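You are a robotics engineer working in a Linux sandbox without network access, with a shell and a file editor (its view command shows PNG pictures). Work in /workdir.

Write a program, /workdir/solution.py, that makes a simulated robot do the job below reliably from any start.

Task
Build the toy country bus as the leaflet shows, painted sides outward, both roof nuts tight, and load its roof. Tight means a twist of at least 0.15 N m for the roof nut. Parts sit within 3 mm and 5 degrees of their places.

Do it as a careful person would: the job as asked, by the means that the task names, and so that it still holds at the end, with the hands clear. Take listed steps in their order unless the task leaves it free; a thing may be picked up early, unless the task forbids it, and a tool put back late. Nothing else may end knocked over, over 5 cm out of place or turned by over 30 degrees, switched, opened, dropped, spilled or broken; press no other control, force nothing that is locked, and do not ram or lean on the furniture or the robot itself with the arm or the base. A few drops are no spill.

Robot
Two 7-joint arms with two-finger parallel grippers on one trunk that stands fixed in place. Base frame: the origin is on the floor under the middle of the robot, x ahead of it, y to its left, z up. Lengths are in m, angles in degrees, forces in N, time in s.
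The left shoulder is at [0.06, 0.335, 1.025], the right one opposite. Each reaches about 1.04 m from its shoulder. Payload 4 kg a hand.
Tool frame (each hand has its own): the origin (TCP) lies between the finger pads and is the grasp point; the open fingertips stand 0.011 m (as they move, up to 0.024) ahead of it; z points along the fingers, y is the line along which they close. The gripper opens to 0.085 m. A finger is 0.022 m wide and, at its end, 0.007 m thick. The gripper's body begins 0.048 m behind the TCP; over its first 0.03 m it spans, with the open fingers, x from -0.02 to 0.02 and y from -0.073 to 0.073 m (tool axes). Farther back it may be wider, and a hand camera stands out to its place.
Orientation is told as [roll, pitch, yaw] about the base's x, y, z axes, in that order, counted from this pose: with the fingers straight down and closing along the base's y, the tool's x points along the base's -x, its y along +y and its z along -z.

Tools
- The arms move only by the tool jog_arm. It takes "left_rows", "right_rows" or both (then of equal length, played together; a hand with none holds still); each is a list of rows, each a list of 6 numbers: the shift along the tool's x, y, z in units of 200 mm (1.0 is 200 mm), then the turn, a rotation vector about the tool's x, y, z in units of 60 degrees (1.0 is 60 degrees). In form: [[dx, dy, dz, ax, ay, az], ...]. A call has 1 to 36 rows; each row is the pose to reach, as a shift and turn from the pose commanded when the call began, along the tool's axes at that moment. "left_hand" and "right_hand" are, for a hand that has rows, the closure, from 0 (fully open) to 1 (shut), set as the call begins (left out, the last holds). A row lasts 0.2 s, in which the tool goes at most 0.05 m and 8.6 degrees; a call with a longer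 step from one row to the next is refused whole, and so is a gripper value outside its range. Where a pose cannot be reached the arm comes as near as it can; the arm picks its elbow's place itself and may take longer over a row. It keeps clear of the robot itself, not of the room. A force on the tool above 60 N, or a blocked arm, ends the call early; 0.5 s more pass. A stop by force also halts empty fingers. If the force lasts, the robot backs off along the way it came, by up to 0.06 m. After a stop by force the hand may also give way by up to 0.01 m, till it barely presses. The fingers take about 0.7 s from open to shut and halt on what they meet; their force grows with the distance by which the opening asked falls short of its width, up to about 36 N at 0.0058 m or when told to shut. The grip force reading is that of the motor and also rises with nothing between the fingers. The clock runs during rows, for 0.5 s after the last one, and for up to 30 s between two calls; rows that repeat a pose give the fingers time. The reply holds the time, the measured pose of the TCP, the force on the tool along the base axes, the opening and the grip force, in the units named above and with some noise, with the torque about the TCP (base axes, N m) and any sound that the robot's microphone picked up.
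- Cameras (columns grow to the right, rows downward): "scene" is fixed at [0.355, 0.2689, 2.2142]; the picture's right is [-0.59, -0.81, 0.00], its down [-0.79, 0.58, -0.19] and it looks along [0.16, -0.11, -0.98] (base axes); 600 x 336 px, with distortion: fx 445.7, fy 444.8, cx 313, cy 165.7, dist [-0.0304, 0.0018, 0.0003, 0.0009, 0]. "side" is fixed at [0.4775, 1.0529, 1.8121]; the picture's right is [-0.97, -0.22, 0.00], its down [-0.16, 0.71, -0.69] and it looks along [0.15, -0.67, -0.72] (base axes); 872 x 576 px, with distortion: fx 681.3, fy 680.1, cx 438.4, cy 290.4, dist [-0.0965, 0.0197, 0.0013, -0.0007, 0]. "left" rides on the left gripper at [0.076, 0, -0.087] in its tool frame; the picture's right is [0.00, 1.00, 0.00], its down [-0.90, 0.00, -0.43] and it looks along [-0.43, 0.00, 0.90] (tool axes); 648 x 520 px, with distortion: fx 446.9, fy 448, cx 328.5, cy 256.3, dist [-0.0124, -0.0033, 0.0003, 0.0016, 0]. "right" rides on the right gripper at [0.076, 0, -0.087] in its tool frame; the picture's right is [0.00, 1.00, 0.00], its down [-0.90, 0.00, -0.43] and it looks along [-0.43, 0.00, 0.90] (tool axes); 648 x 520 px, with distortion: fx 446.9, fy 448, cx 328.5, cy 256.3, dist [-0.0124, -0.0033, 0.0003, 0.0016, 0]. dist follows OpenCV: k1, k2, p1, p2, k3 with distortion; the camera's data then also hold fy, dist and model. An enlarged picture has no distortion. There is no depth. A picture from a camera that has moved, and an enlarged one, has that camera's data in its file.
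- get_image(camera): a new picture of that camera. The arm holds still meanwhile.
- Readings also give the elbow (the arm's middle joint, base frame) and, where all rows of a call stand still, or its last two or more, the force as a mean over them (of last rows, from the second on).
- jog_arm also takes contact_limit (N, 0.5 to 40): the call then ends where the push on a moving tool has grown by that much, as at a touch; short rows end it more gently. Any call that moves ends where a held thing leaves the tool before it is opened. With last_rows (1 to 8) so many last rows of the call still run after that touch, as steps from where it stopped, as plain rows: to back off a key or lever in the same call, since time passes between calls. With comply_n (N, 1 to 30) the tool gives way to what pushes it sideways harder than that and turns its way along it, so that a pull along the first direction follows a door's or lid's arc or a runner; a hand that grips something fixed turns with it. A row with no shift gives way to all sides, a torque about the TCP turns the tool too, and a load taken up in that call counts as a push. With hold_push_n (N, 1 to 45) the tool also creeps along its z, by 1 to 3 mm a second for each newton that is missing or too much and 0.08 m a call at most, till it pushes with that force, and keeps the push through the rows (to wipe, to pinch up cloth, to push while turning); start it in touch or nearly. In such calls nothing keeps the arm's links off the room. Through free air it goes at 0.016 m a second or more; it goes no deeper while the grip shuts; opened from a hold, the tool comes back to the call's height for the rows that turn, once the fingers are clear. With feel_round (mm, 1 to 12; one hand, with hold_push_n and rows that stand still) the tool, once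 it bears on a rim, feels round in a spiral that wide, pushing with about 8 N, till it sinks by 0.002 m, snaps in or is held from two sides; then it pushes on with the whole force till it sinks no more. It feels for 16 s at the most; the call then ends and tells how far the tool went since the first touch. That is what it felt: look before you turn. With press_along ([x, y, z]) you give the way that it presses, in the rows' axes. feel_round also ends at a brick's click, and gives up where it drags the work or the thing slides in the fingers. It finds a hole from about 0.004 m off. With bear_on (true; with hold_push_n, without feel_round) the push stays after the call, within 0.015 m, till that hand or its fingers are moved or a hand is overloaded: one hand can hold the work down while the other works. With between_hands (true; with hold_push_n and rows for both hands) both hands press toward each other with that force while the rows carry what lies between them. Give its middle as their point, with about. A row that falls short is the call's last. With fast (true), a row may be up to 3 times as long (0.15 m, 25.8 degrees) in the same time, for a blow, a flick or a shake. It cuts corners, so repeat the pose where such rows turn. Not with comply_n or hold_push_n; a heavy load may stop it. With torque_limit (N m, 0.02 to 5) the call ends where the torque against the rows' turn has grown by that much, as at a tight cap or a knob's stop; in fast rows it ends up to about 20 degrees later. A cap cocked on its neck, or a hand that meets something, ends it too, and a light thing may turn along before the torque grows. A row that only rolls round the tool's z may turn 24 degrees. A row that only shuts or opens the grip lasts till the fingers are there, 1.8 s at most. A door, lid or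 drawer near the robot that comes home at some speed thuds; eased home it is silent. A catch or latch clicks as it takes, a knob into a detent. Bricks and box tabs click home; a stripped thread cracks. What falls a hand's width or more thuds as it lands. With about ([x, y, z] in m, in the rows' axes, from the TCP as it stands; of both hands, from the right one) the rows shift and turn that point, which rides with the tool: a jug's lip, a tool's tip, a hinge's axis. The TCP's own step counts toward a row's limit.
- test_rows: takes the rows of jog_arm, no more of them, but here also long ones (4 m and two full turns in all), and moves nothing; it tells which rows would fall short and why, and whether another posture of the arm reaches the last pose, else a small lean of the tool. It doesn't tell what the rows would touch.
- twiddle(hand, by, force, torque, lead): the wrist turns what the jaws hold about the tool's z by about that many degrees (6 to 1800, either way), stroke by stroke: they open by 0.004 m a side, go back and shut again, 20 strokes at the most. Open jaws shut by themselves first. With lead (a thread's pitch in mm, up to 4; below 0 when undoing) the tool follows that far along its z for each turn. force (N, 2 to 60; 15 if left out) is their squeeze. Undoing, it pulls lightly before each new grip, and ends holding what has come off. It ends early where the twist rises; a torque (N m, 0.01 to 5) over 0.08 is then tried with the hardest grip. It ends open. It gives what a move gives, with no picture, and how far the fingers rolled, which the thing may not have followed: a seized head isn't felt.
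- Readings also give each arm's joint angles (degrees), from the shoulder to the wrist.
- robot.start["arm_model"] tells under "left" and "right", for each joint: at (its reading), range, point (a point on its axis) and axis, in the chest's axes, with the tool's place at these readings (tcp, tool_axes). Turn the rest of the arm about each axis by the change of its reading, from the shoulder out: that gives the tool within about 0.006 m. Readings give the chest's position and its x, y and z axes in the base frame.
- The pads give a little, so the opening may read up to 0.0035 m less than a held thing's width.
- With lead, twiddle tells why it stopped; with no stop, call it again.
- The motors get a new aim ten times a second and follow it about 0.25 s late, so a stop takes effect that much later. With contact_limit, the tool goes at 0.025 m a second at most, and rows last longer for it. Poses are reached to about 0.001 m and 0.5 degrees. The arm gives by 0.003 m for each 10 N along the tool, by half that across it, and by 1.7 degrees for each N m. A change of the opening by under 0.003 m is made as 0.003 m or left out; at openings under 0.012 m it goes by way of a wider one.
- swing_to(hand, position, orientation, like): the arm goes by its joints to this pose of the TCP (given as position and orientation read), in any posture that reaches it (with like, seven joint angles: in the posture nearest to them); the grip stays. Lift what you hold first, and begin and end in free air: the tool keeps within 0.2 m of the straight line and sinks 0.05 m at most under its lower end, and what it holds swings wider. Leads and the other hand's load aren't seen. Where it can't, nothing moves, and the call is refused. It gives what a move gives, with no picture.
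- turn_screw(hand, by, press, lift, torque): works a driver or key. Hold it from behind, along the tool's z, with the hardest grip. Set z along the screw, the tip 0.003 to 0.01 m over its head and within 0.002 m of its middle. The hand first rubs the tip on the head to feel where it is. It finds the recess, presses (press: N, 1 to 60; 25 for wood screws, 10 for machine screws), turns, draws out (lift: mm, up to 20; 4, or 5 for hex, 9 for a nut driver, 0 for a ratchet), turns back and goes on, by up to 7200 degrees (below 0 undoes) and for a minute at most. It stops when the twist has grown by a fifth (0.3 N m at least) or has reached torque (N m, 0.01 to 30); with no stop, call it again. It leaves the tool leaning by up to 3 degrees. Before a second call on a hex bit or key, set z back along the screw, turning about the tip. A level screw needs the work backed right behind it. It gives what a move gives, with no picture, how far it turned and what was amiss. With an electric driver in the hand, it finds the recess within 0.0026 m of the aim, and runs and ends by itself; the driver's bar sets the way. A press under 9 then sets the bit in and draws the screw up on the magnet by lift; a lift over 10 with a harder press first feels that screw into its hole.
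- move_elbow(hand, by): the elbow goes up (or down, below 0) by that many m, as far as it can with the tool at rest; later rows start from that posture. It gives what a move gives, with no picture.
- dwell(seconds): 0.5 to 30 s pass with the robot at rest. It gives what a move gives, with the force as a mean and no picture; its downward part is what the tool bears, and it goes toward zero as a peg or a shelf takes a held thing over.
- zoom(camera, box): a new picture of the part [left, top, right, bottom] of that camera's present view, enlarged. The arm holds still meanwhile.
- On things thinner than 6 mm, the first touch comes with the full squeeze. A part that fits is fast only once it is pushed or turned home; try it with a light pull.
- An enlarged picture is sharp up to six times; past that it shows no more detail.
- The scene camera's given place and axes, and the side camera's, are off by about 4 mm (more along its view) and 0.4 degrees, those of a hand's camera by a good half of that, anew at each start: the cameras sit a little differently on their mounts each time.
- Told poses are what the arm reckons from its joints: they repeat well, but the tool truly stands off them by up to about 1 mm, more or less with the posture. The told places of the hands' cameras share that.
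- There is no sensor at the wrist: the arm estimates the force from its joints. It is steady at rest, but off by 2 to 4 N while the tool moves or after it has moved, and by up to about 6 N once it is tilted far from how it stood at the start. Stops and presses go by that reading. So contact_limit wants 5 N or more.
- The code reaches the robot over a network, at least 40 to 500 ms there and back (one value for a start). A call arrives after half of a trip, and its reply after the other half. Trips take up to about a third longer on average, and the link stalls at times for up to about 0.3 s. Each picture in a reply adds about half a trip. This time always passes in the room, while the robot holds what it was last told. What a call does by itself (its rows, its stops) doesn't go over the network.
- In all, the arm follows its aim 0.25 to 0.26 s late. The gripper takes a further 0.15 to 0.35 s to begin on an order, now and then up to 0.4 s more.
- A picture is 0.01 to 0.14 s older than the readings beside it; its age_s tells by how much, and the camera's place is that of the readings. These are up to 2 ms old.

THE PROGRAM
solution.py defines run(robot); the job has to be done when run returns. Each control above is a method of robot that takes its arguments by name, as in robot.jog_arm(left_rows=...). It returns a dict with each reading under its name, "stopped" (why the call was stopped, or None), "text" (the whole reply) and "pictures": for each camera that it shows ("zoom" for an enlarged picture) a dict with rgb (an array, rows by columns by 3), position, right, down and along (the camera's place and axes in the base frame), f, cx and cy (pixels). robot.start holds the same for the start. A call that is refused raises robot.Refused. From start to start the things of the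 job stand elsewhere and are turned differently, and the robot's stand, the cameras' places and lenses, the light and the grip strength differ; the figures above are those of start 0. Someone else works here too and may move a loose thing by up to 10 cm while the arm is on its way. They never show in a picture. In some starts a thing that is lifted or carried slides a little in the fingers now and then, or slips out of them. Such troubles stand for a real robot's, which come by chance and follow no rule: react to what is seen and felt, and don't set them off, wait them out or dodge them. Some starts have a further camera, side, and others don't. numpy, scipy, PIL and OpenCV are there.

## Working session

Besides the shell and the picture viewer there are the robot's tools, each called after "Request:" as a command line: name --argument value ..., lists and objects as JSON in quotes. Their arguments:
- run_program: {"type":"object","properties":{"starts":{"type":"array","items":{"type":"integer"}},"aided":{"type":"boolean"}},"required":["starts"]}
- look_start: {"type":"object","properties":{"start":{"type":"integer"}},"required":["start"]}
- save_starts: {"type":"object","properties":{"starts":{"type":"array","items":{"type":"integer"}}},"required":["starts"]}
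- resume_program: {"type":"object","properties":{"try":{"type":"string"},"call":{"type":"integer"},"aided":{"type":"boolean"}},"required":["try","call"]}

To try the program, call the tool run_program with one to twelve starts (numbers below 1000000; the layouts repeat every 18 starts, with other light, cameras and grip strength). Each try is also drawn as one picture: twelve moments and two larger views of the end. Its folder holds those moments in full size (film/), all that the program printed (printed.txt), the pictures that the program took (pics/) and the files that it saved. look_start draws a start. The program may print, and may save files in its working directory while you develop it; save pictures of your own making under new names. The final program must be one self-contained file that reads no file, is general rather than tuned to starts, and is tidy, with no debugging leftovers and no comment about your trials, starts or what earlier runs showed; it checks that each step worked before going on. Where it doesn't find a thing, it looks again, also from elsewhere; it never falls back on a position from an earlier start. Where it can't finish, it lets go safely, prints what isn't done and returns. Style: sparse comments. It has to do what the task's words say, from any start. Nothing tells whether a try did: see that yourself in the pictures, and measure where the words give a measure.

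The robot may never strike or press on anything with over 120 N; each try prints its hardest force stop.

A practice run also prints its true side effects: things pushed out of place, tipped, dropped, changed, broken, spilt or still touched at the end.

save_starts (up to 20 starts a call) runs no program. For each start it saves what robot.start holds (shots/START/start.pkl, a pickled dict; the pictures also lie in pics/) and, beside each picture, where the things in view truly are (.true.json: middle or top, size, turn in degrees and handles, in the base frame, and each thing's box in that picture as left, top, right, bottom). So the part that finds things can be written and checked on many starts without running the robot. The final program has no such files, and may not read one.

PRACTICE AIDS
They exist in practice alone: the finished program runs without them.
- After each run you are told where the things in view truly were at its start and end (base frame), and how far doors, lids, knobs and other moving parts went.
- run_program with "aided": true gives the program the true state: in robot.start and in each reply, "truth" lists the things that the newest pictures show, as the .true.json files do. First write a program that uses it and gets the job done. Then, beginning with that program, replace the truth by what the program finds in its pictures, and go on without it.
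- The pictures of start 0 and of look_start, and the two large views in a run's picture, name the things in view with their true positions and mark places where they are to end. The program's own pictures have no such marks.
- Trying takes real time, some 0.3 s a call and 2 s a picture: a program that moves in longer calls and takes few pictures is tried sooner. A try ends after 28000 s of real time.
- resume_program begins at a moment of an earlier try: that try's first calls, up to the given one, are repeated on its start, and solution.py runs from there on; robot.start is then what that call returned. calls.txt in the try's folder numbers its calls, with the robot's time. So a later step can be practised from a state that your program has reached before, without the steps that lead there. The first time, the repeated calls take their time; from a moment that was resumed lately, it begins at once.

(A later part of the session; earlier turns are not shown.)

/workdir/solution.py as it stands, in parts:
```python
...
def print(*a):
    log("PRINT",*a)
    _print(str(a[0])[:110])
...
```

```bash
cd /workdir; export OMP_NUM_THREADS=1 OPENBLAS_NUM_THREADS=1; cat dev/build.sh; dev/build.sh; wc -l solution.py; python -c "import solution; print('ok')"; grep -n "open(\|imwrite\|pickle\|truth\|np.save" solution.py
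```

```text
#!/bin/bash
# usage: build.sh [extra files]  -> solution.py
cd /workdir; cat src/p[0-9]*.py "$@" > solution.py; python3 -m py_compile solution.py && wc -l solution.py
2007 solution.py
2007 solution.py
ok
```

```bash
cd /workdir; nproc; free -g; cp solution.py /workdir/final_candidate.py; md5sum solution.py; ps aux --sort=-%cpu | head -5
```

```text
2
               total        used        free      shared  buff/cache   available
Mem:               3           0           3           0           0           3
Swap:              0           0           0
bb3e0c949da202c08638a996e99d1fc4  solution.py
USER       PID %CPU %MEM    VSZ   RSS TTY      STAT START   TIME COMMAND
root         1  0.1  0.3  62508 12532 ?        S<Ll 11:39   1:00 /process_api --firecracker-init --addr 0.0.0.0:2024 --max-ws-buffer-size 32768 --block-local-connections --log-vsock-port 5002 --control-vsock-port 5001 --listen-vsock-port 2024 --tcp-readiness-only --auth-required
root      5264  0.0  0.0      0     0 ?        I    17:09   0:00 [kworker/0:0-virtio_vsock]
root        41  0.0  0.0      0     0 ?        S    11:39   0:01 [kcompactd0]
```

Request:
run_program --starts '[522,523,524,525,526]'

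```text
start 522: the program ran to its end; ended at 1553 s after 775 calls; force stops 0; side effects: none; picture: runs/043_start522/film.png
truly, at the start (base frame, m): bus chassis middle [0.777, 0.073, 0.769], turned -92.0 degrees; radiator grille middle [0.589, 0.514, 0.761], turned -86.0 degrees; bus bonnet middle [0.646, 0.225, 0.76], turned -118.0 degrees; windscreen frame middle [0.598, 0.46, 0.792], turned -77.0 degrees; bus tailboard middle [0.593, 0.385, 0.792], turned -94.0 degrees; green bus seat middle [0.627, -0.077, 0.765], turned -86.0 degrees; orange bus seat middle [0.586, -0.228, 0.765], turned -84.0 degrees; purple bus seat middle [0.614, -0.153, 0.765], turned -116.0 degrees; teal bus seat middle [0.581, -0.297, 0.765], turned -73.0 degrees; bus side board middle [0.578, 0.141, 0.751], turned -91.0 degrees; bus side board middle [0.614, 0.07, 0.751], turned -89.0 degrees; bus roof middle [0.772, 0.416, 0.751], turned -99.0 degrees; roof crest middle [0.586, 0.32, 0.751], turned -56.0 degrees; bus ladder middle [0.569, -0.371, 0.792], turned -86.0 degrees; toy coffee sack middle [0.696, -0.144, 0.755], turned -81.0 degrees; toy orange load middle [0.671, -0.236, 0.754], turned -100.0 degrees
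truly, at the end (base frame, m): bus chassis middle [0.622, -0.023, 0.769], turned -89.0 degrees; radiator grille middle [0.62, 0.14, 0.811], turned -89.0 degrees; bus bonnet middle [0.621, 0.099, 0.81], turned -91.0 degrees; windscreen frame middle [0.621, 0.06, 0.842], turned -90.0 degrees; bus tailboard middle [0.624, -0.145, 0.842], turned -90.0 degrees; green bus seat middle [0.622, 0.023, 0.815], turned -90.0 degrees; orange bus seat middle [0.622, -0.019, 0.815], turned -89.0 degrees; purple bus seat middle [0.623, -0.061, 0.815], turned -90.0 degrees; teal bus seat middle [0.624, -0.103, 0.815], turned -89.0 degrees; bus side board middle [0.578, -0.043, 0.801], turned -89.0 degrees; bus side board middle [0.667, -0.041, 0.801], turned 91.0 degrees; bus roof middle [0.623, -0.035, 0.889], turned -89.0 degrees; roof crest middle [0.62, 0.087, 0.898], turned -89.0 degrees; bus ladder middle [0.65, -0.178, 0.842], turned -89.0 degrees; toy coffee sack middle [0.6, 0.011, 0.902], turned -89.0 degrees; toy orange load middle [0.643, 0.012, 0.901], turned -89.0 degrees
Trouble: the windscreen did not go onto its pegs.
The bus is built and loaded.

start 523: the program ran to its end; ended at 1499 s after 659 calls; force stops 0; side effects: none; picture: runs/043_start523/film.png
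truly, at the start (base frame, m): bus chassis middle [0.745, 0.065, 0.769], turned -92.0 degrees; radiator grille middle [0.592, 0.551, 0.761], turned -104.0 degrees; bus bonnet middle [0.609, 0.206, 0.76], turned -92.0 degrees; windscreen frame middle [0.616, 0.449, 0.792], turned -79.0 degrees; bus tailboard middle [0.596, 0.391, 0.792], turned -105.0 degrees; green bus seat middle [0.581, -0.085, 0.765], turned -83.0 degrees; orange bus seat middle [0.613, -0.239, 0.765], turned -90.0 degrees; purple bus seat middle [0.61, -0.174, 0.765], turned -104.0 degrees; teal bus seat middle [0.59, -0.292, 0.765], turned -110.0 degrees; bus side board middle [0.555, 0.042, 0.751], turned -92.0 degrees; bus side board middle [0.626, 0.041, 0.751], turned -90.0 degrees; bus roof middle [0.78, 0.429, 0.751], turned -72.0 degrees; roof crest middle [0.623, 0.285, 0.751], turned -74.0 degrees; bus ladder middle [0.593, -0.379, 0.792], turned -63.0 degrees; toy coffee sack middle [0.701, -0.17, 0.755], turned -80.0 degrees; toy orange load middle [0.689, -0.237, 0.754], turned -105.0 degrees
truly, at the end (base frame, m): bus chassis middle [0.62, -0.025, 0.769], turned -90.0 degrees; radiator grille middle [0.619, 0.138, 0.811], turned -90.0 degrees; bus bonnet middle [0.618, 0.097, 0.81], turned -89.0 degrees; windscreen frame middle [0.619, 0.057, 0.842], turned -90.0 degrees; bus tailboard middle [0.621, -0.147, 0.842], turned -90.0 degrees; green bus seat middle [0.62, 0.02, 0.815], turned -90.0 degrees; orange bus seat middle [0.619, -0.022, 0.815], turned -90.0 degrees; purple bus seat middle [0.62, -0.063, 0.815], turned -90.0 degrees; teal bus seat middle [0.621, -0.105, 0.815], turned -89.0 degrees; bus side board middle [0.665, -0.044, 0.801], turned 91.0 degrees; bus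 side board middle [0.575, -0.045, 0.801], turned -90.0 degrees; bus roof middle [0.62, -0.037, 0.889], turned -89.0 degrees; roof crest middle [0.618, 0.085, 0.898], turned -89.0 degrees; bus ladder middle [0.647, -0.18, 0.842], turned -89.0 degrees; toy coffee sack middle [0.597, 0.008, 0.902], turned -89.0 degrees; toy orange load middle [0.641, 0.009, 0.901], turned -89.0 degrees
The bus is built and loaded.

start 524: the program ran to its end; ended at 1564 s after 624 calls; force stops 0; side effects: none; picture: runs/043_start524/film.png
truly, at the start (base frame, m): bus chassis middle [0.748, 0.086, 0.769], turned -90.0 degrees; radiator grille middle [0.594, 0.54, 0.761], turned -77.0 degrees; bus bonnet middle [0.582, 0.221, 0.76], turned -58.0 degrees; windscreen frame middle [0.6, 0.453, 0.792], turned -70.0 degrees; bus tailboard middle [0.59, 0.347, 0.792], turned -83.0 degrees; green bus seat middle [0.619, -0.078, 0.765], turned -114.0 degrees; orange bus seat middle [0.592, -0.211, 0.765], turned -79.0 degrees; purple bus seat middle [0.622, -0.149, 0.765], turned -81.0 degrees; teal bus seat middle [0.596, -0.276, 0.765], turned -79.0 degrees; bus side board middle [0.576, 0.064, 0.751], turned -89.0 degrees; bus side board middle [0.612, 0.068, 0.751], turned -93.0 degrees; bus roof middle [0.798, 0.439, 0.751], turned -62.0 degrees; roof crest middle [0.596, 0.285, 0.751], turned -84.0 degrees; bus ladder middle [0.717, -0.297, 0.792], turned -121.0 degrees; toy coffee sack middle [0.709, -0.149, 0.755], turned -81.0 degrees; toy orange load middle [0.71, -0.227, 0.754], turned -90.0 degrees
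truly, at the end (base frame, m): bus chassis middle [0.618, -0.027, 0.769], turned -90.0 degrees; radiator grille middle [0.617, 0.137, 0.811], turned -90.0 degrees; bus bonnet middle [0.617, 0.096, 0.81], turned -90.0 degrees; windscreen frame middle [0.617, 0.055, 0.842], turned -90.0 degrees; bus tailboard middle [0.62, -0.149, 0.842], turned -90.0 degrees; green bus seat middle [0.618, 0.018, 0.815], turned -89.0 degrees; orange bus seat middle [0.618, -0.023, 0.815], turned -90.0 degrees; purple bus seat middle [0.619, -0.065, 0.815], turned -90.0 degrees; teal bus seat middle [0.619, -0.107, 0.815], turned -90.0 degrees; bus side board middle [0.663, -0.045, 0.801], turned 90.0 degrees; bus side board middle [0.574, -0.046, 0.801], turned -89.0 degrees; bus roof middle [0.619, -0.039, 0.889], turned -89.0 degrees; roof crest middle [0.616, 0.082, 0.898], turned -89.0 degrees; bus ladder middle [0.646, -0.182, 0.842], turned -89.0 degrees; toy coffee sack middle [0.596, 0.007, 0.902], turned -89.0 degrees; toy orange load middle [0.64, 0.007, 0.901], turned -89.0 degrees
The bus is built and loaded.

start 525: the program ran to its end; ended at 1786 s after 793 calls; force stops 0; side effects: none; picture: runs/043_start525/film.png
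truly, at the start (base frame, m): bus chassis middle [0.765, 0.065, 0.769], turned -86.0 degrees; radiator grille middle [0.615, 0.541, 0.761], turned -65.0 degrees; bus bonnet middle [0.626, 0.227, 0.76], turned -96.0 degrees; windscreen frame middle [0.599, 0.465, 0.792], turned -90.0 degrees; bus tailboard middle [0.607, 0.36, 0.792], turned -104.0 degrees; green bus seat middle [0.598, -0.102, 0.765], turned -98.0 degrees; orange bus seat middle [0.577, -0.219, 0.765], turned -86.0 degrees; purple bus seat middle [0.622, -0.166, 0.765], turned -97.0 degrees; teal bus seat middle [0.592, -0.285, 0.765], turned -94.0 degrees; bus side board middle [0.57, 0.039, 0.751], turned -98.0 degrees; bus side board middle [0.621, 0.028, 0.751], turned -91.0 degrees; bus roof middle [0.753, 0.422, 0.751], turned -93.0 degrees; roof crest middle [0.597, 0.301, 0.751], turned -80.0 degrees; bus ladder middle [0.567, -0.34, 0.792], turned -58.0 degrees; toy coffee sack middle [0.704, -0.179, 0.755], turned -88.0 degrees; toy orange load middle [0.698, -0.249, 0.754], turned -86.0 degrees
truly, at the end (base frame, m): bus chassis middle [0.617, -0.026, 0.769], turned -90.0 degrees; radiator grille middle [0.617, 0.138, 0.811], turned -90.0 degrees; bus bonnet middle [0.616, 0.097, 0.81], turned -91.0 degrees; windscreen frame middle [0.617, 0.057, 0.842], turned -90.0 degrees; bus tailboard middle [0.618, -0.148, 0.842], turned -90.0 degrees; green bus seat middle [0.617, 0.02, 0.815], turned -89.0 degrees; orange bus seat middle [0.617, -0.022, 0.815], turned -90.0 degrees; purple bus seat middle [0.617, -0.064, 0.815], turned -90.0 degrees; teal bus seat middle [0.618, -0.106, 0.815], turned -90.0 degrees; bus side board middle [0.572, -0.045, 0.801], turned -90.0 degrees;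 bus side board middle [0.662, -0.044, 0.801], turned 90.0 degrees; bus roof middle [0.617, -0.038, 0.889], turned -89.0 degrees; roof crest middle [0.616, 0.084, 0.898], turned -89.0 degrees; bus ladder middle [0.644, -0.181, 0.842], turned -89.0 degrees; toy coffee sack middle [0.595, 0.007, 0.902], turned -89.0 degrees; toy orange load middle [0.639, 0.008, 0.901], turned -89.0 degrees
Trouble: the left arm was stopped: stopped in row 6 (left hand): the held thing left the tool; the commanded pose is now the measured one.
Trouble: the left arm was stopped: stopped in row 4 (left hand): the held thing left the tool; the commanded pose is now the measured one.
Trouble: the crest did not go onto its pegs.
The bus is built and loaded.

start 526: the program ran to its end; ended at 1709 s after 662 calls; force stops 0; side effects: none; picture: runs/043_start526/film.png
truly, at the start (base frame, m): bus chassis middle [0.731, 0.081, 0.769], turned -88.0 degrees; radiator grille middle [0.643, 0.557, 0.761], turned -103.0 degrees; bus bonnet middle [0.595, 0.199, 0.76], turned -92.0 degrees; windscreen frame middle [0.594, 0.445, 0.792], turned -107.0 degrees; bus tailboard middle [0.602, 0.391, 0.792], turned -85.0 degrees; green bus seat middle [0.581, -0.082, 0.765], turned -67.0 degrees; orange bus seat middle [0.614, -0.218, 0.765], turned -110.0 degrees; purple bus seat middle [0.582, -0.137, 0.765], turned -89.0 degrees; teal bus seat middle [0.576, -0.296, 0.765], turned -97.0 degrees; bus side board middle [0.575, 0.06, 0.751], turned -90.0 degrees; bus side board middle [0.613, 0.06, 0.751], turned -84.0 degrees; bus roof middle [0.809, 0.429, 0.751], turned -103.0 degrees; roof crest middle [0.599, 0.261, 0.751], turned -93.0 degrees; bus ladder middle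 [0.587, -0.358, 0.792], turned -124.0 degrees; toy coffee sack middle [0.68, -0.135, 0.755], turned -99.0 degrees; toy orange load middle [0.715, -0.209, 0.754], turned -95.0 degrees
truly, at the end (base frame, m): bus chassis middle [0.62, -0.026, 0.769], turned -90.0 degrees; radiator grille middle [0.62, 0.138, 0.811], turned -90.0 degrees; bus bonnet middle [0.62, 0.097, 0.81], turned -92.0 degrees; windscreen frame middle [0.619, 0.057, 0.842], turned -90.0 degrees; bus tailboard middle [0.62, -0.148, 0.842], turned -91.0 degrees; green bus seat middle [0.62, 0.02, 0.815], turned -90.0 degrees; orange bus seat middle [0.619, -0.022, 0.815], turned -90.0 degrees; purple bus seat middle [0.62, -0.064, 0.815], turned -90.0 degrees; teal bus seat middle [0.62, -0.106, 0.815], turned -91.0 degrees; bus side board middle [0.665, -0.045, 0.801], turned 90.0 degrees; bus side board middle [0.574, -0.044, 0.801], turned -90.0 degrees; bus roof middle [0.62, -0.037, 0.889], turned -89.0 degrees; roof crest middle [0.618, 0.085, 0.898], turned -90.0 degrees; bus ladder middle [0.646, -0.181, 0.842], turned -90.0 degrees; toy coffee sack middle [0.597, 0.008, 0.902], turned -90.0 degrees; toy orange load middle [0.641, 0.009, 0.901], turned -90.0 degrees
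Trouble: the grille is not where it was.
The bus is built and loaded.
```

```bash
cd /workdir; ls runs/043_start522 runs/043_start522/film; cat runs/043_start52*/printed.txt
```

```text
runs/043_start522:
calls.txt
film
film.png
pics
printed.txt
solution.py

runs/043_start522/film:
00_0s.png
01_36s.png
02_111s.png
03_158s.png
04_225s.png
05_312s.png
06_453s.png
07_623s.png
08_921s.png
09_1153s.png
10_1368s.png
11_1553s.png
Trouble: the windscreen did not go onto its pegs.
The bus is built and loaded.
The bus is built and loaded.
The bus is built and loaded.
Trouble: the left arm was stopped: stopped in row 6 (left hand): the held thing left the tool; the commanded pose is now the measured one.
Trouble: the left arm was stopped: stopped in row 4 (left hand): the held thing left the tool; the commanded pose is now the measured one.
Trouble: the crest did not go onto its pegs.
The bus is built and loaded.
Trouble: the grille is not where it was.
The bus is built and loaded.
```

View /workdir/runs/043_start522/film.png

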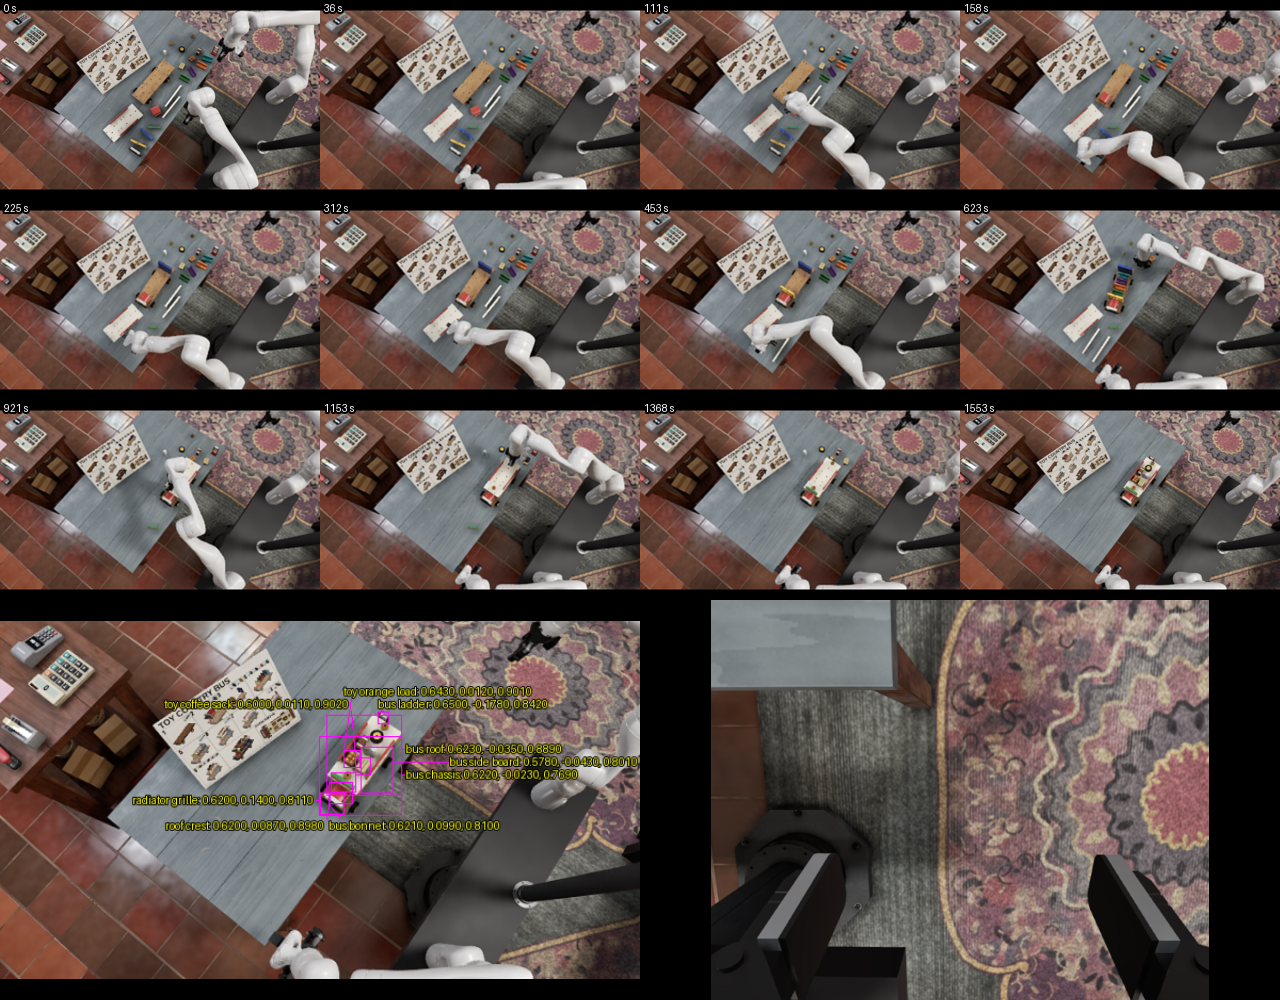

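```bash
cd /workdir; for s in 522 523 524 525 526; do echo $s; ls runs/043_start$s/pics | grep png | tail -8 | tr '\n' ' '; echo; grep -n -i twiddle runs/043_start$s/calls.txt | cut -c1-220; tail -14 runs/043_start$s/calls.txt | cut -c1-160; done
```

```text
522
811_right.png 814_right.png 817_right.png 819_right.png 821_right.png 823_right.png 825_right.png 828_right.png 
553:553 920.8 s twiddle
556:556 994.0 s twiddle
559:559 1047.7 s twiddle
562:562 1061.0 s twiddle
584:584 1152.7 s twiddle
589:589 1230.4 s twiddle
592:592 1271.1 s twiddle
595:595 1284.3 s twiddle
762 1520.6 s get_image
763 1525.8 s jog_arm
764 1526.0 s get_image
765 1530.1 s jog_arm
766 1530.2 s get_image
767 1532.5 s jog_arm
768 1532.6 s get_image
769 1537.6 s jog_arm
770 1537.7 s get_image
771 1542.8 s jog_arm
772 1545.2 s jog_arm
773 1545.3 s get_image
774 1550.0 s jog_arm
775 1553.0 s jog_arm
523
695_right.png 697_right.png 700_right.png 702_right.png 704_right.png 706_right.png 708_right.png 711_right.png 
407:407 776.6 s twiddle
410:410 850.8 s twiddle
413:413 906.4 s twiddle
416:416 919.6 s twiddle
455:455 1043.8 s twiddle
458:458 1105.0 s twiddle
461:461 1172.5 s twiddle
464:464 1186.5 s twiddle
646 1463.2 s get_image
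647 1468.7 s jog_arm
648 1468.9 s get_image
649 1473.3 s jog_arm
650 1473.6 s get_image
651 1475.9 s jog_arm
652 1476.2 s get_image
653 1481.3 s jog_arm
654 1481.6 s get_image
655 1487.1 s jog_arm
656 1489.6 s jog_arm
657 1489.9 s get_image
658 1495.4 s jog_arm
659 1499.3 s jog_arm
524
660_right.png 662_right.png 665_right.png 667_right.png 670_right.png 672_right.png 674_right.png 677_right.png 
388:388 824.8 s twiddle
391:391 886.5 s twiddle
394:394 955.4 s twiddle
397:397 969.5 s twiddle
435:435 1100.3 s twiddle
438:438 1175.1 s twiddle
441:441 1230.4 s twiddle
444:444 1244.2 s twiddle
611 1526.9 s get_image
612 1532.6 s jog_arm
613 1533.0 s get_image
614 1537.5 s jog_arm
615 1537.9 s get_image
616 1540.5 s jog_arm
617 1540.9 s get_image
618 1546.3 s jog_arm
619 1546.7 s get_image
620 1552.3 s jog_arm
621 1554.9 s jog_arm
622 1555.3 s get_image
623 1560.4 s jog_arm
624 1563.7 s jog_arm
525
831_right.png 833_right.png 836_right.png 838_right.png 840_right.png 842_right.png 845_right.png 848_right.png 
467:467 993.4 s twiddle
470:470 1067.2 s twiddle
473:473 1109.0 s twiddle
476:476 1122.5 s twiddle
499:499 1218.7 s twiddle
502:502 1292.9 s twiddle
505:505 1346.8 s twiddle
508:508 1360.4 s twiddle
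780 1752.0 s get_image
781 1757.4 s jog_arm
782 1757.6 s get_image
783 1761.8 s jog_arm
784 1762.0 s get_image
785 1764.3 s jog_arm
786 1764.5 s get_image
787 1769.6 s jog_arm
788 1769.8 s get_image
789 1775.0 s jog_arm
790 1777.6 s jog_arm
791 1777.8 s get_image
792 1782.4 s jog_arm
793 1785.6 s jog_arm
526
698_right.png 701_right.png 704_right.png 706_right.png 708_right.png 710_right.png 712_right.png 715_right.png 
428:428 956.6 s twiddle
431:431 1018.8 s twiddle
434:434 1089.1 s twiddle
437:437 1103.1 s twiddle
479:479 1243.4 s twiddle
482:482 1318.8 s twiddle
485:485 1373.5 s twiddle
488:488 1387.3 s twiddle
649 1671.0 s get_image
650 1676.9 s jog_arm
651 1677.3 s get_image
652 1682.0 s jog_arm
653 1682.4 s get_image
654 1685.1 s jog_arm
655 1685.6 s get_image
656 1691.0 s jog_arm
657 1691.5 s get_image
658 1697.2 s jog_arm
659 1699.9 s jog_arm
660 1700.4 s get_image
661 1705.5 s jog_arm
662 1708.9 s jog_arm
```

```bash
cd /workdir; md5sum solution.py final_candidate.py; cat > dev/lastviews.py <<'E'
import sys,glob,cv2,numpy as np
rows=[]
for d in sys.argv[2:]:
    fs=sorted(glob.glob(d+'/pics/*_right.png')+glob.glob(d+'/pics/*_left.png'),key=lambda f:int(f.split('/')[-1].split('_')[0]))[-7:]
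    fs=[fs[0],fs[2],fs[4],fs[6]]
    ims=[cv2.resize(cv2.imread(f),(400,320)) for f in fs]
    r=np.hstack(ims); cv2.putText(r,d[-3:],(5,25),0,0.9,(0,0,255),2); rows.append(r)
cv2.imwrite(sys.argv[1],np.vstack(rows))
E
python dev/lastviews.py /tmp/last043.png runs/043_start52[2-6]
```

```text
bb3e0c949da202c08638a996e99d1fc4  solution.py
bb3e0c949da202c08638a996e99d1fc4  final_candidate.py
```

View /tmp/last043.png

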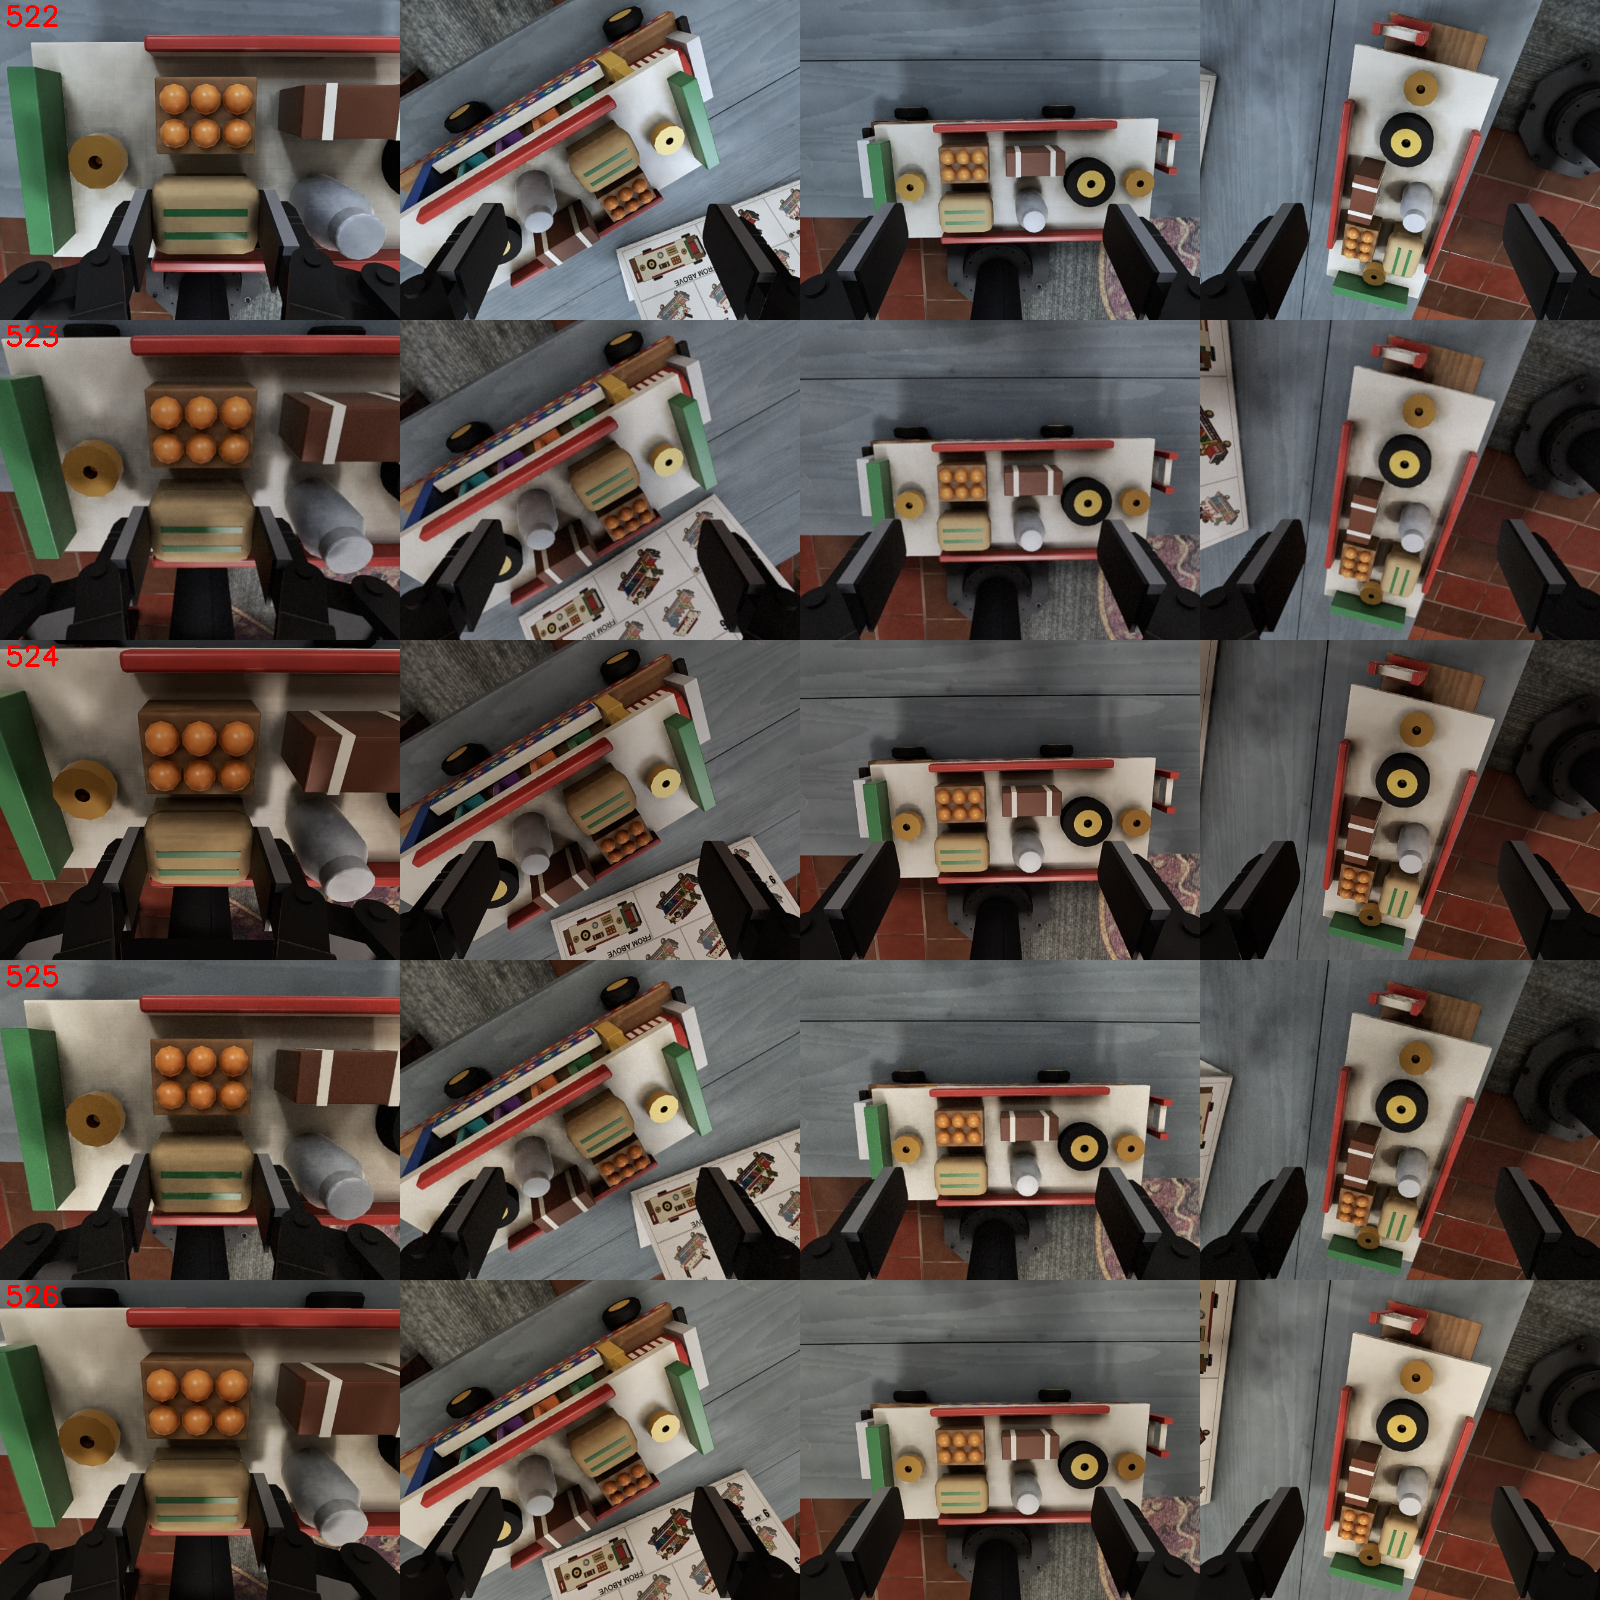

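Request:
run_program --starts '[527,528,529,530,531,532]'

```text
start 527: the program ran to its end; ended at 2144 s after 819 calls; force stops 0; side effects: none; picture: runs/044_start527/film.png
truly, at the start (base frame, m): bus chassis middle [0.753, 0.087, 0.769], turned -95.0 degrees; radiator grille middle [0.605, 0.516, 0.761], turned -104.0 degrees; bus bonnet middle [0.577, 0.217, 0.76], turned -87.0 degrees; windscreen frame middle [0.615, 0.449, 0.792], turned -96.0 degrees; bus tailboard middle [0.589, 0.385, 0.792], turned -86.0 degrees; green bus seat middle [0.576, -0.096, 0.765], turned -91.0 degrees; orange bus seat middle [0.621, -0.236, 0.765], turned -89.0 degrees; purple bus seat middle [0.593, -0.17, 0.765], turned -73.0 degrees; teal bus seat middle [0.621, -0.286, 0.765], turned -101.0 degrees; bus side board middle [0.573, 0.06, 0.751], turned -94.0 degrees; bus side board middle [0.645, 0.055, 0.751], turned -92.0 degrees; bus roof middle [0.751, 0.436, 0.751], turned -86.0 degrees; roof crest middle [0.613, 0.335, 0.751], turned -88.0 degrees; bus ladder middle [0.568, -0.381, 0.792], turned -62.0 degrees; toy coffee sack middle [0.705, -0.168, 0.755], turned -70.0 degrees; toy orange load middle [0.704, -0.274, 0.754], turned -99.0 degrees
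truly, at the end (base frame, m): bus chassis middle [0.616, -0.026, 0.769], turned -89.0 degrees; radiator grille middle [0.615, 0.138, 0.811], turned -90.0 degrees; bus bonnet middle [0.615, 0.096, 0.81], turned -91.0 degrees; windscreen frame middle [0.615, 0.057, 0.842], turned -90.0 degrees; bus tailboard middle [0.617, -0.148, 0.842], turned -90.0 degrees; green bus seat middle [0.615, 0.019, 0.815], turned -89.0 degrees; orange bus seat middle [0.615, -0.023, 0.815], turned -90.0 degrees; purple bus seat middle [0.616, -0.065, 0.815], turned -90.0 degrees; teal bus seat middle [0.617, -0.106, 0.815], turned -90.0 degrees; bus side board middle [0.661, -0.045, 0.801], turned 91.0 degrees; bus side board middle [0.571, -0.045, 0.801], turned -89.0 degrees; bus roof middle [0.616, -0.038, 0.889], turned -89.0 degrees; roof crest middle [0.614, 0.084, 0.898], turned -89.0 degrees; bus ladder middle [0.643, -0.181, 0.842], turned -89.0 degrees; toy coffee sack middle [0.593, 0.008, 0.902], turned -89.0 degrees; toy orange load middle [0.637, 0.008, 0.901], turned -89.0 degrees
Trouble: the board is not where it was.
Trouble: the fingers did not get down to the board.
Trouble: the fingers did not get down to the board.
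Trouble: the fingers did not get down to the board.
Trouble: the right arm was stopped: stopped in row 9 (right hand): the held thing left the tool; the commanded pose is now the measured one.
The bus is built and loaded.

start 528: the program ran to its end; ended at 1304 s after 631 calls; force stops 0; side effects: none; picture: runs/044_start528/film.png
truly, at the start (base frame, m): bus chassis middle [0.74, 0.067, 0.769], turned -86.0 degrees; radiator grille middle [0.604, 0.551, 0.761], turned -75.0 degrees; bus bonnet middle [0.585, 0.221, 0.76], turned -92.0 degrees; windscreen frame middle [0.618, 0.41, 0.792], turned -103.0 degrees; bus tailboard middle [0.622, 0.357, 0.792], turned -95.0 degrees; green bus seat middle [0.603, -0.082, 0.765], turned -96.0 degrees; orange bus seat middle [0.592, -0.223, 0.765], turned -62.0 degrees; purple bus seat middle [0.627, -0.159, 0.765], turned -100.0 degrees; teal bus seat middle [0.582, -0.299, 0.765], turned -86.0 degrees; bus side board middle [0.559, 0.076, 0.751], turned -81.0 degrees; bus side board middle [0.632, 0.061, 0.751], turned -90.0 degrees; bus roof middle [0.773, 0.447, 0.751], turned -95.0 degrees; roof crest middle [0.639, 0.295, 0.751], turned -116.0 degrees; bus ladder middle [0.712, -0.406, 0.792], turned -95.0 degrees; toy coffee sack middle [0.707, -0.146, 0.755], turned -90.0 degrees; toy orange load middle [0.705, -0.244, 0.754], turned -86.0 degrees
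truly, at the end (base frame, m): bus chassis middle [0.621, -0.028, 0.769], turned -89.0 degrees; radiator grille middle [0.619, 0.135, 0.811], turned -89.0 degrees; bus bonnet middle [0.619, 0.094, 0.81], turned -90.0 degrees; windscreen frame middle [0.619, 0.055, 0.842], turned -90.0 degrees; bus tailboard middle [0.623, -0.151, 0.842], turned -90.0 degrees; green bus seat middle [0.62, 0.018, 0.815], turned -89.0 degrees; orange bus seat middle [0.621, -0.025, 0.815], turned -89.0 degrees; purple bus seat middle [0.622, -0.067, 0.815], turned -89.0 degrees; teal bus seat middle [0.622, -0.109, 0.815], turned -89.0 degrees; bus side board middle [0.666, -0.047, 0.801], turned 91.0 degrees; bus side board middle [0.576, -0.048, 0.801], turned -89.0 degrees; bus roof middle [0.621, -0.04, 0.889], turned -89.0 degrees; roof crest middle [0.618, 0.082, 0.898], turned -89.0 degrees; bus ladder middle [0.649, -0.183, 0.842], turned -89.0 degrees; toy coffee sack middle [0.599, 0.005, 0.902], turned -89.0 degrees; toy orange load middle [0.642, 0.006, 0.901], turned -89.0 degrees
The bus is built and loaded.

start 529: the program ran to its end; ended at 1612 s after 652 calls; force stops 0; side effects: none; picture: runs/044_start529/film.png
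truly, at the start (base frame, m): bus chassis middle [0.767, 0.062, 0.769], turned -94.0 degrees; radiator grille middle [0.596, 0.548, 0.761], turned -104.0 degrees; bus bonnet middle [0.613, 0.217, 0.76], turned -79.0 degrees; windscreen frame middle [0.601, 0.428, 0.792], turned -80.0 degrees; bus tailboard middle [0.623, 0.345, 0.792], turned -80.0 degrees; green bus seat middle [0.624, -0.087, 0.765], turned -106.0 degrees; orange bus seat middle [0.577, -0.24, 0.765], turned -84.0 degrees; purple bus seat middle [0.587, -0.178, 0.765], turned -65.0 degrees; teal bus seat middle [0.592, -0.288, 0.765], turned -86.0 degrees; bus side board middle [0.582, 0.045, 0.751], turned -87.0 degrees; bus side board middle [0.632, 0.054, 0.751], turned -99.0 degrees; bus roof middle [0.768, 0.412, 0.751], turned -100.0 degrees; roof crest middle [0.604, 0.294, 0.751], turned -71.0 degrees; bus ladder middle [0.6, -0.356, 0.792], turned -104.0 degrees; toy coffee sack middle [0.681, -0.158, 0.755], turned -88.0 degrees; toy orange load middle [0.692, -0.235, 0.754], turned -98.0 degrees
truly, at the end (base frame, m): bus chassis middle [0.621, -0.027, 0.769], turned -90.0 degrees; radiator grille middle [0.62, 0.137, 0.811], turned -89.0 degrees; bus bonnet middle [0.62, 0.096, 0.81], turned -91.0 degrees; windscreen frame middle [0.62, 0.057, 0.842], turned -90.0 degrees; bus tailboard middle [0.622, -0.149, 0.842], turned -90.0 degrees; green bus seat middle [0.621, 0.019, 0.815], turned -89.0 degrees; orange bus seat middle [0.621, -0.023, 0.815], turned -89.0 degrees; purple bus seat middle [0.621, -0.065, 0.815], turned -90.0 degrees; teal bus seat middle [0.622, -0.107, 0.815], turned -90.0 degrees; bus side board middle [0.576, -0.046, 0.801], turned -89.0 degrees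; bus side board middle [0.666, -0.045, 0.801], turned 91.0 degrees; bus roof middle [0.621, -0.039, 0.889], turned -89.0 degrees; roof crest middle [0.619, 0.083, 0.898], turned -89.0 degrees; bus ladder middle [0.648, -0.182, 0.842], turned -89.0 degrees; toy coffee sack middle [0.599, 0.007, 0.902], turned -89.0 degrees; toy orange load middle [0.642, 0.008, 0.901], turned -89.0 degrees
The bus is built and loaded.

start 530: the program ran to its end; ended at 1417 s after 640 calls; force stops 0; side effects: none; picture: runs/044_start530/film.png
truly, at the start (base frame, m): bus chassis middle [0.75, 0.08, 0.769], turned -95.0 degrees; radiator grille middle [0.667, 0.502, 0.761], turned -108.0 degrees; bus bonnet middle [0.609, 0.213, 0.76], turned -96.0 degrees; windscreen frame middle [0.654, 0.433, 0.792], turned -106.0 degrees; bus tailboard middle [0.675, 0.364, 0.792], turned -89.0 degrees; green bus seat middle [0.578, -0.1, 0.765], turned -83.0 degrees; orange bus seat middle [0.606, -0.225, 0.765], turned -81.0 degrees; purple bus seat middle [0.627, -0.167, 0.765], turned -92.0 degrees; teal bus seat middle [0.577, -0.284, 0.765], turned -94.0 degrees; bus side board middle [0.594, 0.04, 0.751], turned -90.0 degrees; bus side board middle [0.632, 0.067, 0.751], turned -93.0 degrees; bus roof middle [0.814, 0.412, 0.751], turned -84.0 degrees; roof crest middle [0.661, 0.285, 0.751], turned -99.0 degrees; bus ladder middle [0.585, -0.374, 0.792], turned -81.0 degrees; toy coffee sack middle [0.707, -0.154, 0.755], turned -92.0 degrees; toy orange load middle [0.703, -0.289, 0.754], turned -106.0 degrees
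truly, at the end (base frame, m): bus chassis middle [0.619, -0.03, 0.769], turned -90.0 degrees; radiator grille middle [0.618, 0.134, 0.811], turned -89.0 degrees; bus bonnet middle [0.618, 0.092, 0.81], turned -90.0 degrees; windscreen frame middle [0.618, 0.053, 0.842], turned -90.0 degrees; bus tailboard middle [0.62, -0.152, 0.842], turned -90.0 degrees; green bus seat middle [0.618, 0.016, 0.815], turned -90.0 degrees; orange bus seat middle [0.619, -0.026, 0.815], turned -89.0 degrees; purple bus seat middle [0.619, -0.068, 0.815], turned -89.0 degrees; teal bus seat middle [0.62, -0.11, 0.815], turned -89.0 degrees; bus side board middle [0.574, -0.049, 0.801], turned -90.0 degrees; bus side board middle [0.664, -0.048, 0.801], turned 91.0 degrees; bus roof middle [0.62, -0.041, 0.889], turned -89.0 degrees; roof crest middle [0.617, 0.081, 0.898], turned -89.0 degrees; bus ladder middle [0.646, -0.184, 0.842], turned -89.0 degrees; toy coffee sack middle [0.597, 0.005, 0.902], turned -89.0 degrees; toy orange load middle [0.641, 0.005, 0.901], turned -89.0 degrees
The bus is built and loaded.

start 531: the program ran to its end; ended at 1354 s after 648 calls; force stops 0; side effects: none; picture: runs/044_start531/film.png
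truly, at the start (base frame, m): bus chassis middle [0.736, 0.064, 0.769], turned -86.0 degrees; radiator grille middle [0.59, 0.526, 0.761], turned -98.0 degrees; bus bonnet middle [0.587, 0.212, 0.76], turned -107.0 degrees; windscreen frame middle [0.588, 0.459, 0.792], turned -86.0 degrees; bus tailboard middle [0.592, 0.388, 0.792], turned -96.0 degrees; green bus seat middle [0.599, -0.091, 0.765], turned -91.0 degrees; orange bus seat middle [0.619, -0.219, 0.765], turned -105.0 degrees; purple bus seat middle [0.589, -0.149, 0.765], turned -60.0 degrees; teal bus seat middle [0.625, -0.298, 0.765], turned -85.0 degrees; bus side board middle [0.566, 0.061, 0.751], turned -86.0 degrees; bus side board middle [0.625, 0.052, 0.751], turned -92.0 degrees; bus roof middle [0.763, 0.409, 0.751], turned -79.0 degrees; roof crest middle [0.591, 0.336, 0.751], turned -87.0 degrees; bus ladder middle [0.598, -0.386, 0.792], turned -69.0 degrees; toy coffee sack middle [0.716, -0.153, 0.755], turned -98.0 degrees; toy orange load middle [0.703, -0.249, 0.754], turned -93.0 degrees
truly, at the end (base frame, m): bus chassis middle [0.618, -0.026, 0.769], turned -90.0 degrees; radiator grille middle [0.618, 0.138, 0.811], turned -90.0 degrees; bus bonnet middle [0.618, 0.097, 0.81], turned -91.0 degrees; windscreen frame middle [0.618, 0.057, 0.842], turned -90.0 degrees; bus tailboard middle [0.62, -0.148, 0.842], turned -90.0 degrees; green bus seat middle [0.618, 0.02, 0.815], turned -89.0 degrees; orange bus seat middle [0.618, -0.023, 0.815], turned -90.0 degrees; purple bus seat middle [0.618, -0.064, 0.815], turned -90.0 degrees; teal bus seat middle [0.619, -0.106, 0.815], turned -90.0 degrees; bus side board middle [0.664, -0.044, 0.801], turned 90.0 degrees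; bus side board middle [0.573, -0.045, 0.801], turned -90.0 degrees; bus roof middle [0.619, -0.037, 0.889], turned -89.0 degrees; roof crest middle [0.618, 0.084, 0.898], turned -90.0 degrees; bus ladder middle [0.646, -0.181, 0.842], turned -89.0 degrees; toy coffee sack middle [0.597, 0.008, 0.902], turned -89.0 degrees; toy orange load middle [0.64, 0.009, 0.901], turned -89.0 degrees
The bus is built and loaded.

start 532: the program ran to its end; ended at 1848 s after 723 calls; force stops 0; side effects: none; picture: runs/044_start532/film.png
truly, at the start (base frame, m): bus chassis middle [0.738, 0.086, 0.769], turned -94.0 degrees; radiator grille middle [0.604, 0.54, 0.761], turned -98.0 degrees; bus bonnet middle [0.599, 0.233, 0.76], turned -98.0 degrees; windscreen frame middle [0.609, 0.453, 0.792], turned -81.0 degrees; bus tailboard middle [0.606, 0.387, 0.792], turned -96.0 degrees; green bus seat middle [0.591, -0.095, 0.765], turned -90.0 degrees; orange bus seat middle [0.61, -0.215, 0.765], turned -98.0 degrees; purple bus seat middle [0.619, -0.149, 0.765], turned -94.0 degrees; teal bus seat middle [0.582, -0.271, 0.765], turned -103.0 degrees; bus side board middle [0.566, 0.047, 0.751], turned -92.0 degrees; bus side board middle [0.622, 0.034, 0.751], turned -97.0 degrees; bus roof middle [0.752, 0.413, 0.751], turned -91.0 degrees; roof crest middle [0.615, 0.327, 0.751], turned -113.0 degrees; bus ladder middle [0.655, -0.39, 0.792], turned -117.0 degrees; toy coffee sack middle [0.705, -0.133, 0.755], turned -62.0 degrees; toy orange load middle [0.708, -0.219, 0.754], turned -102.0 degrees
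truly, at the end (base frame, m): bus chassis middle [0.621, -0.025, 0.769], turned -90.0 degrees; radiator grille middle [0.622, 0.139, 0.811], turned -91.0 degrees; bus bonnet middle [0.622, 0.097, 0.81], turned -90.0 degrees; windscreen frame middle [0.621, 0.057, 0.842], turned -90.0 degrees; bus tailboard middle [0.621, -0.147, 0.842], turned -91.0 degrees; green bus seat middle [0.622, 0.021, 0.815], turned -90.0 degrees; orange bus seat middle [0.621, -0.022, 0.815], turned -90.0 degrees; purple bus seat middle [0.621, -0.063, 0.815], turned -90.0 degrees; teal bus seat middle [0.621, -0.105, 0.815], turned -90.0 degrees; bus side board middle [0.666, -0.044, 0.801], turned 90.0 degrees; bus side board middle [0.576, -0.043, 0.801], turned -90.0 degrees; bus roof middle [0.621, -0.037, 0.889], turned -89.0 degrees; roof crest middle [0.621, 0.084, 0.898], turned -90.0 degrees; bus ladder middle [0.647, -0.181, 0.842], turned -90.0 degrees; toy coffee sack middle [0.599, 0.008, 0.902], turned -90.0 degrees; toy orange load middle [0.643, 0.009, 0.901], turned -90.0 degrees
Trouble: the left arm was stopped: stopped in row 3 (left hand): the held thing left the tool; the commanded pose is now the measured one.
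Trouble: the left arm was stopped: stopped in row 3 (left hand): the held thing left the tool; the commanded pose is now the measured one.
Trouble: the left arm was stopped: stopped in row 5 (left hand): the held thing left the tool; the commanded pose is now the measured one.
The bus is built and loaded.
```

```bash
cd /workdir; python dev/lastviews.py /tmp/last044.png runs/044_start52[7-9] runs/044_start53[0-2]; for s in 527 528 529 530 531 532; do echo $s $(grep -c twiddle runs/044_start$s/calls.txt); done
```

```text
527 8
528 8
529 8
530 8
531 8
532 8
```

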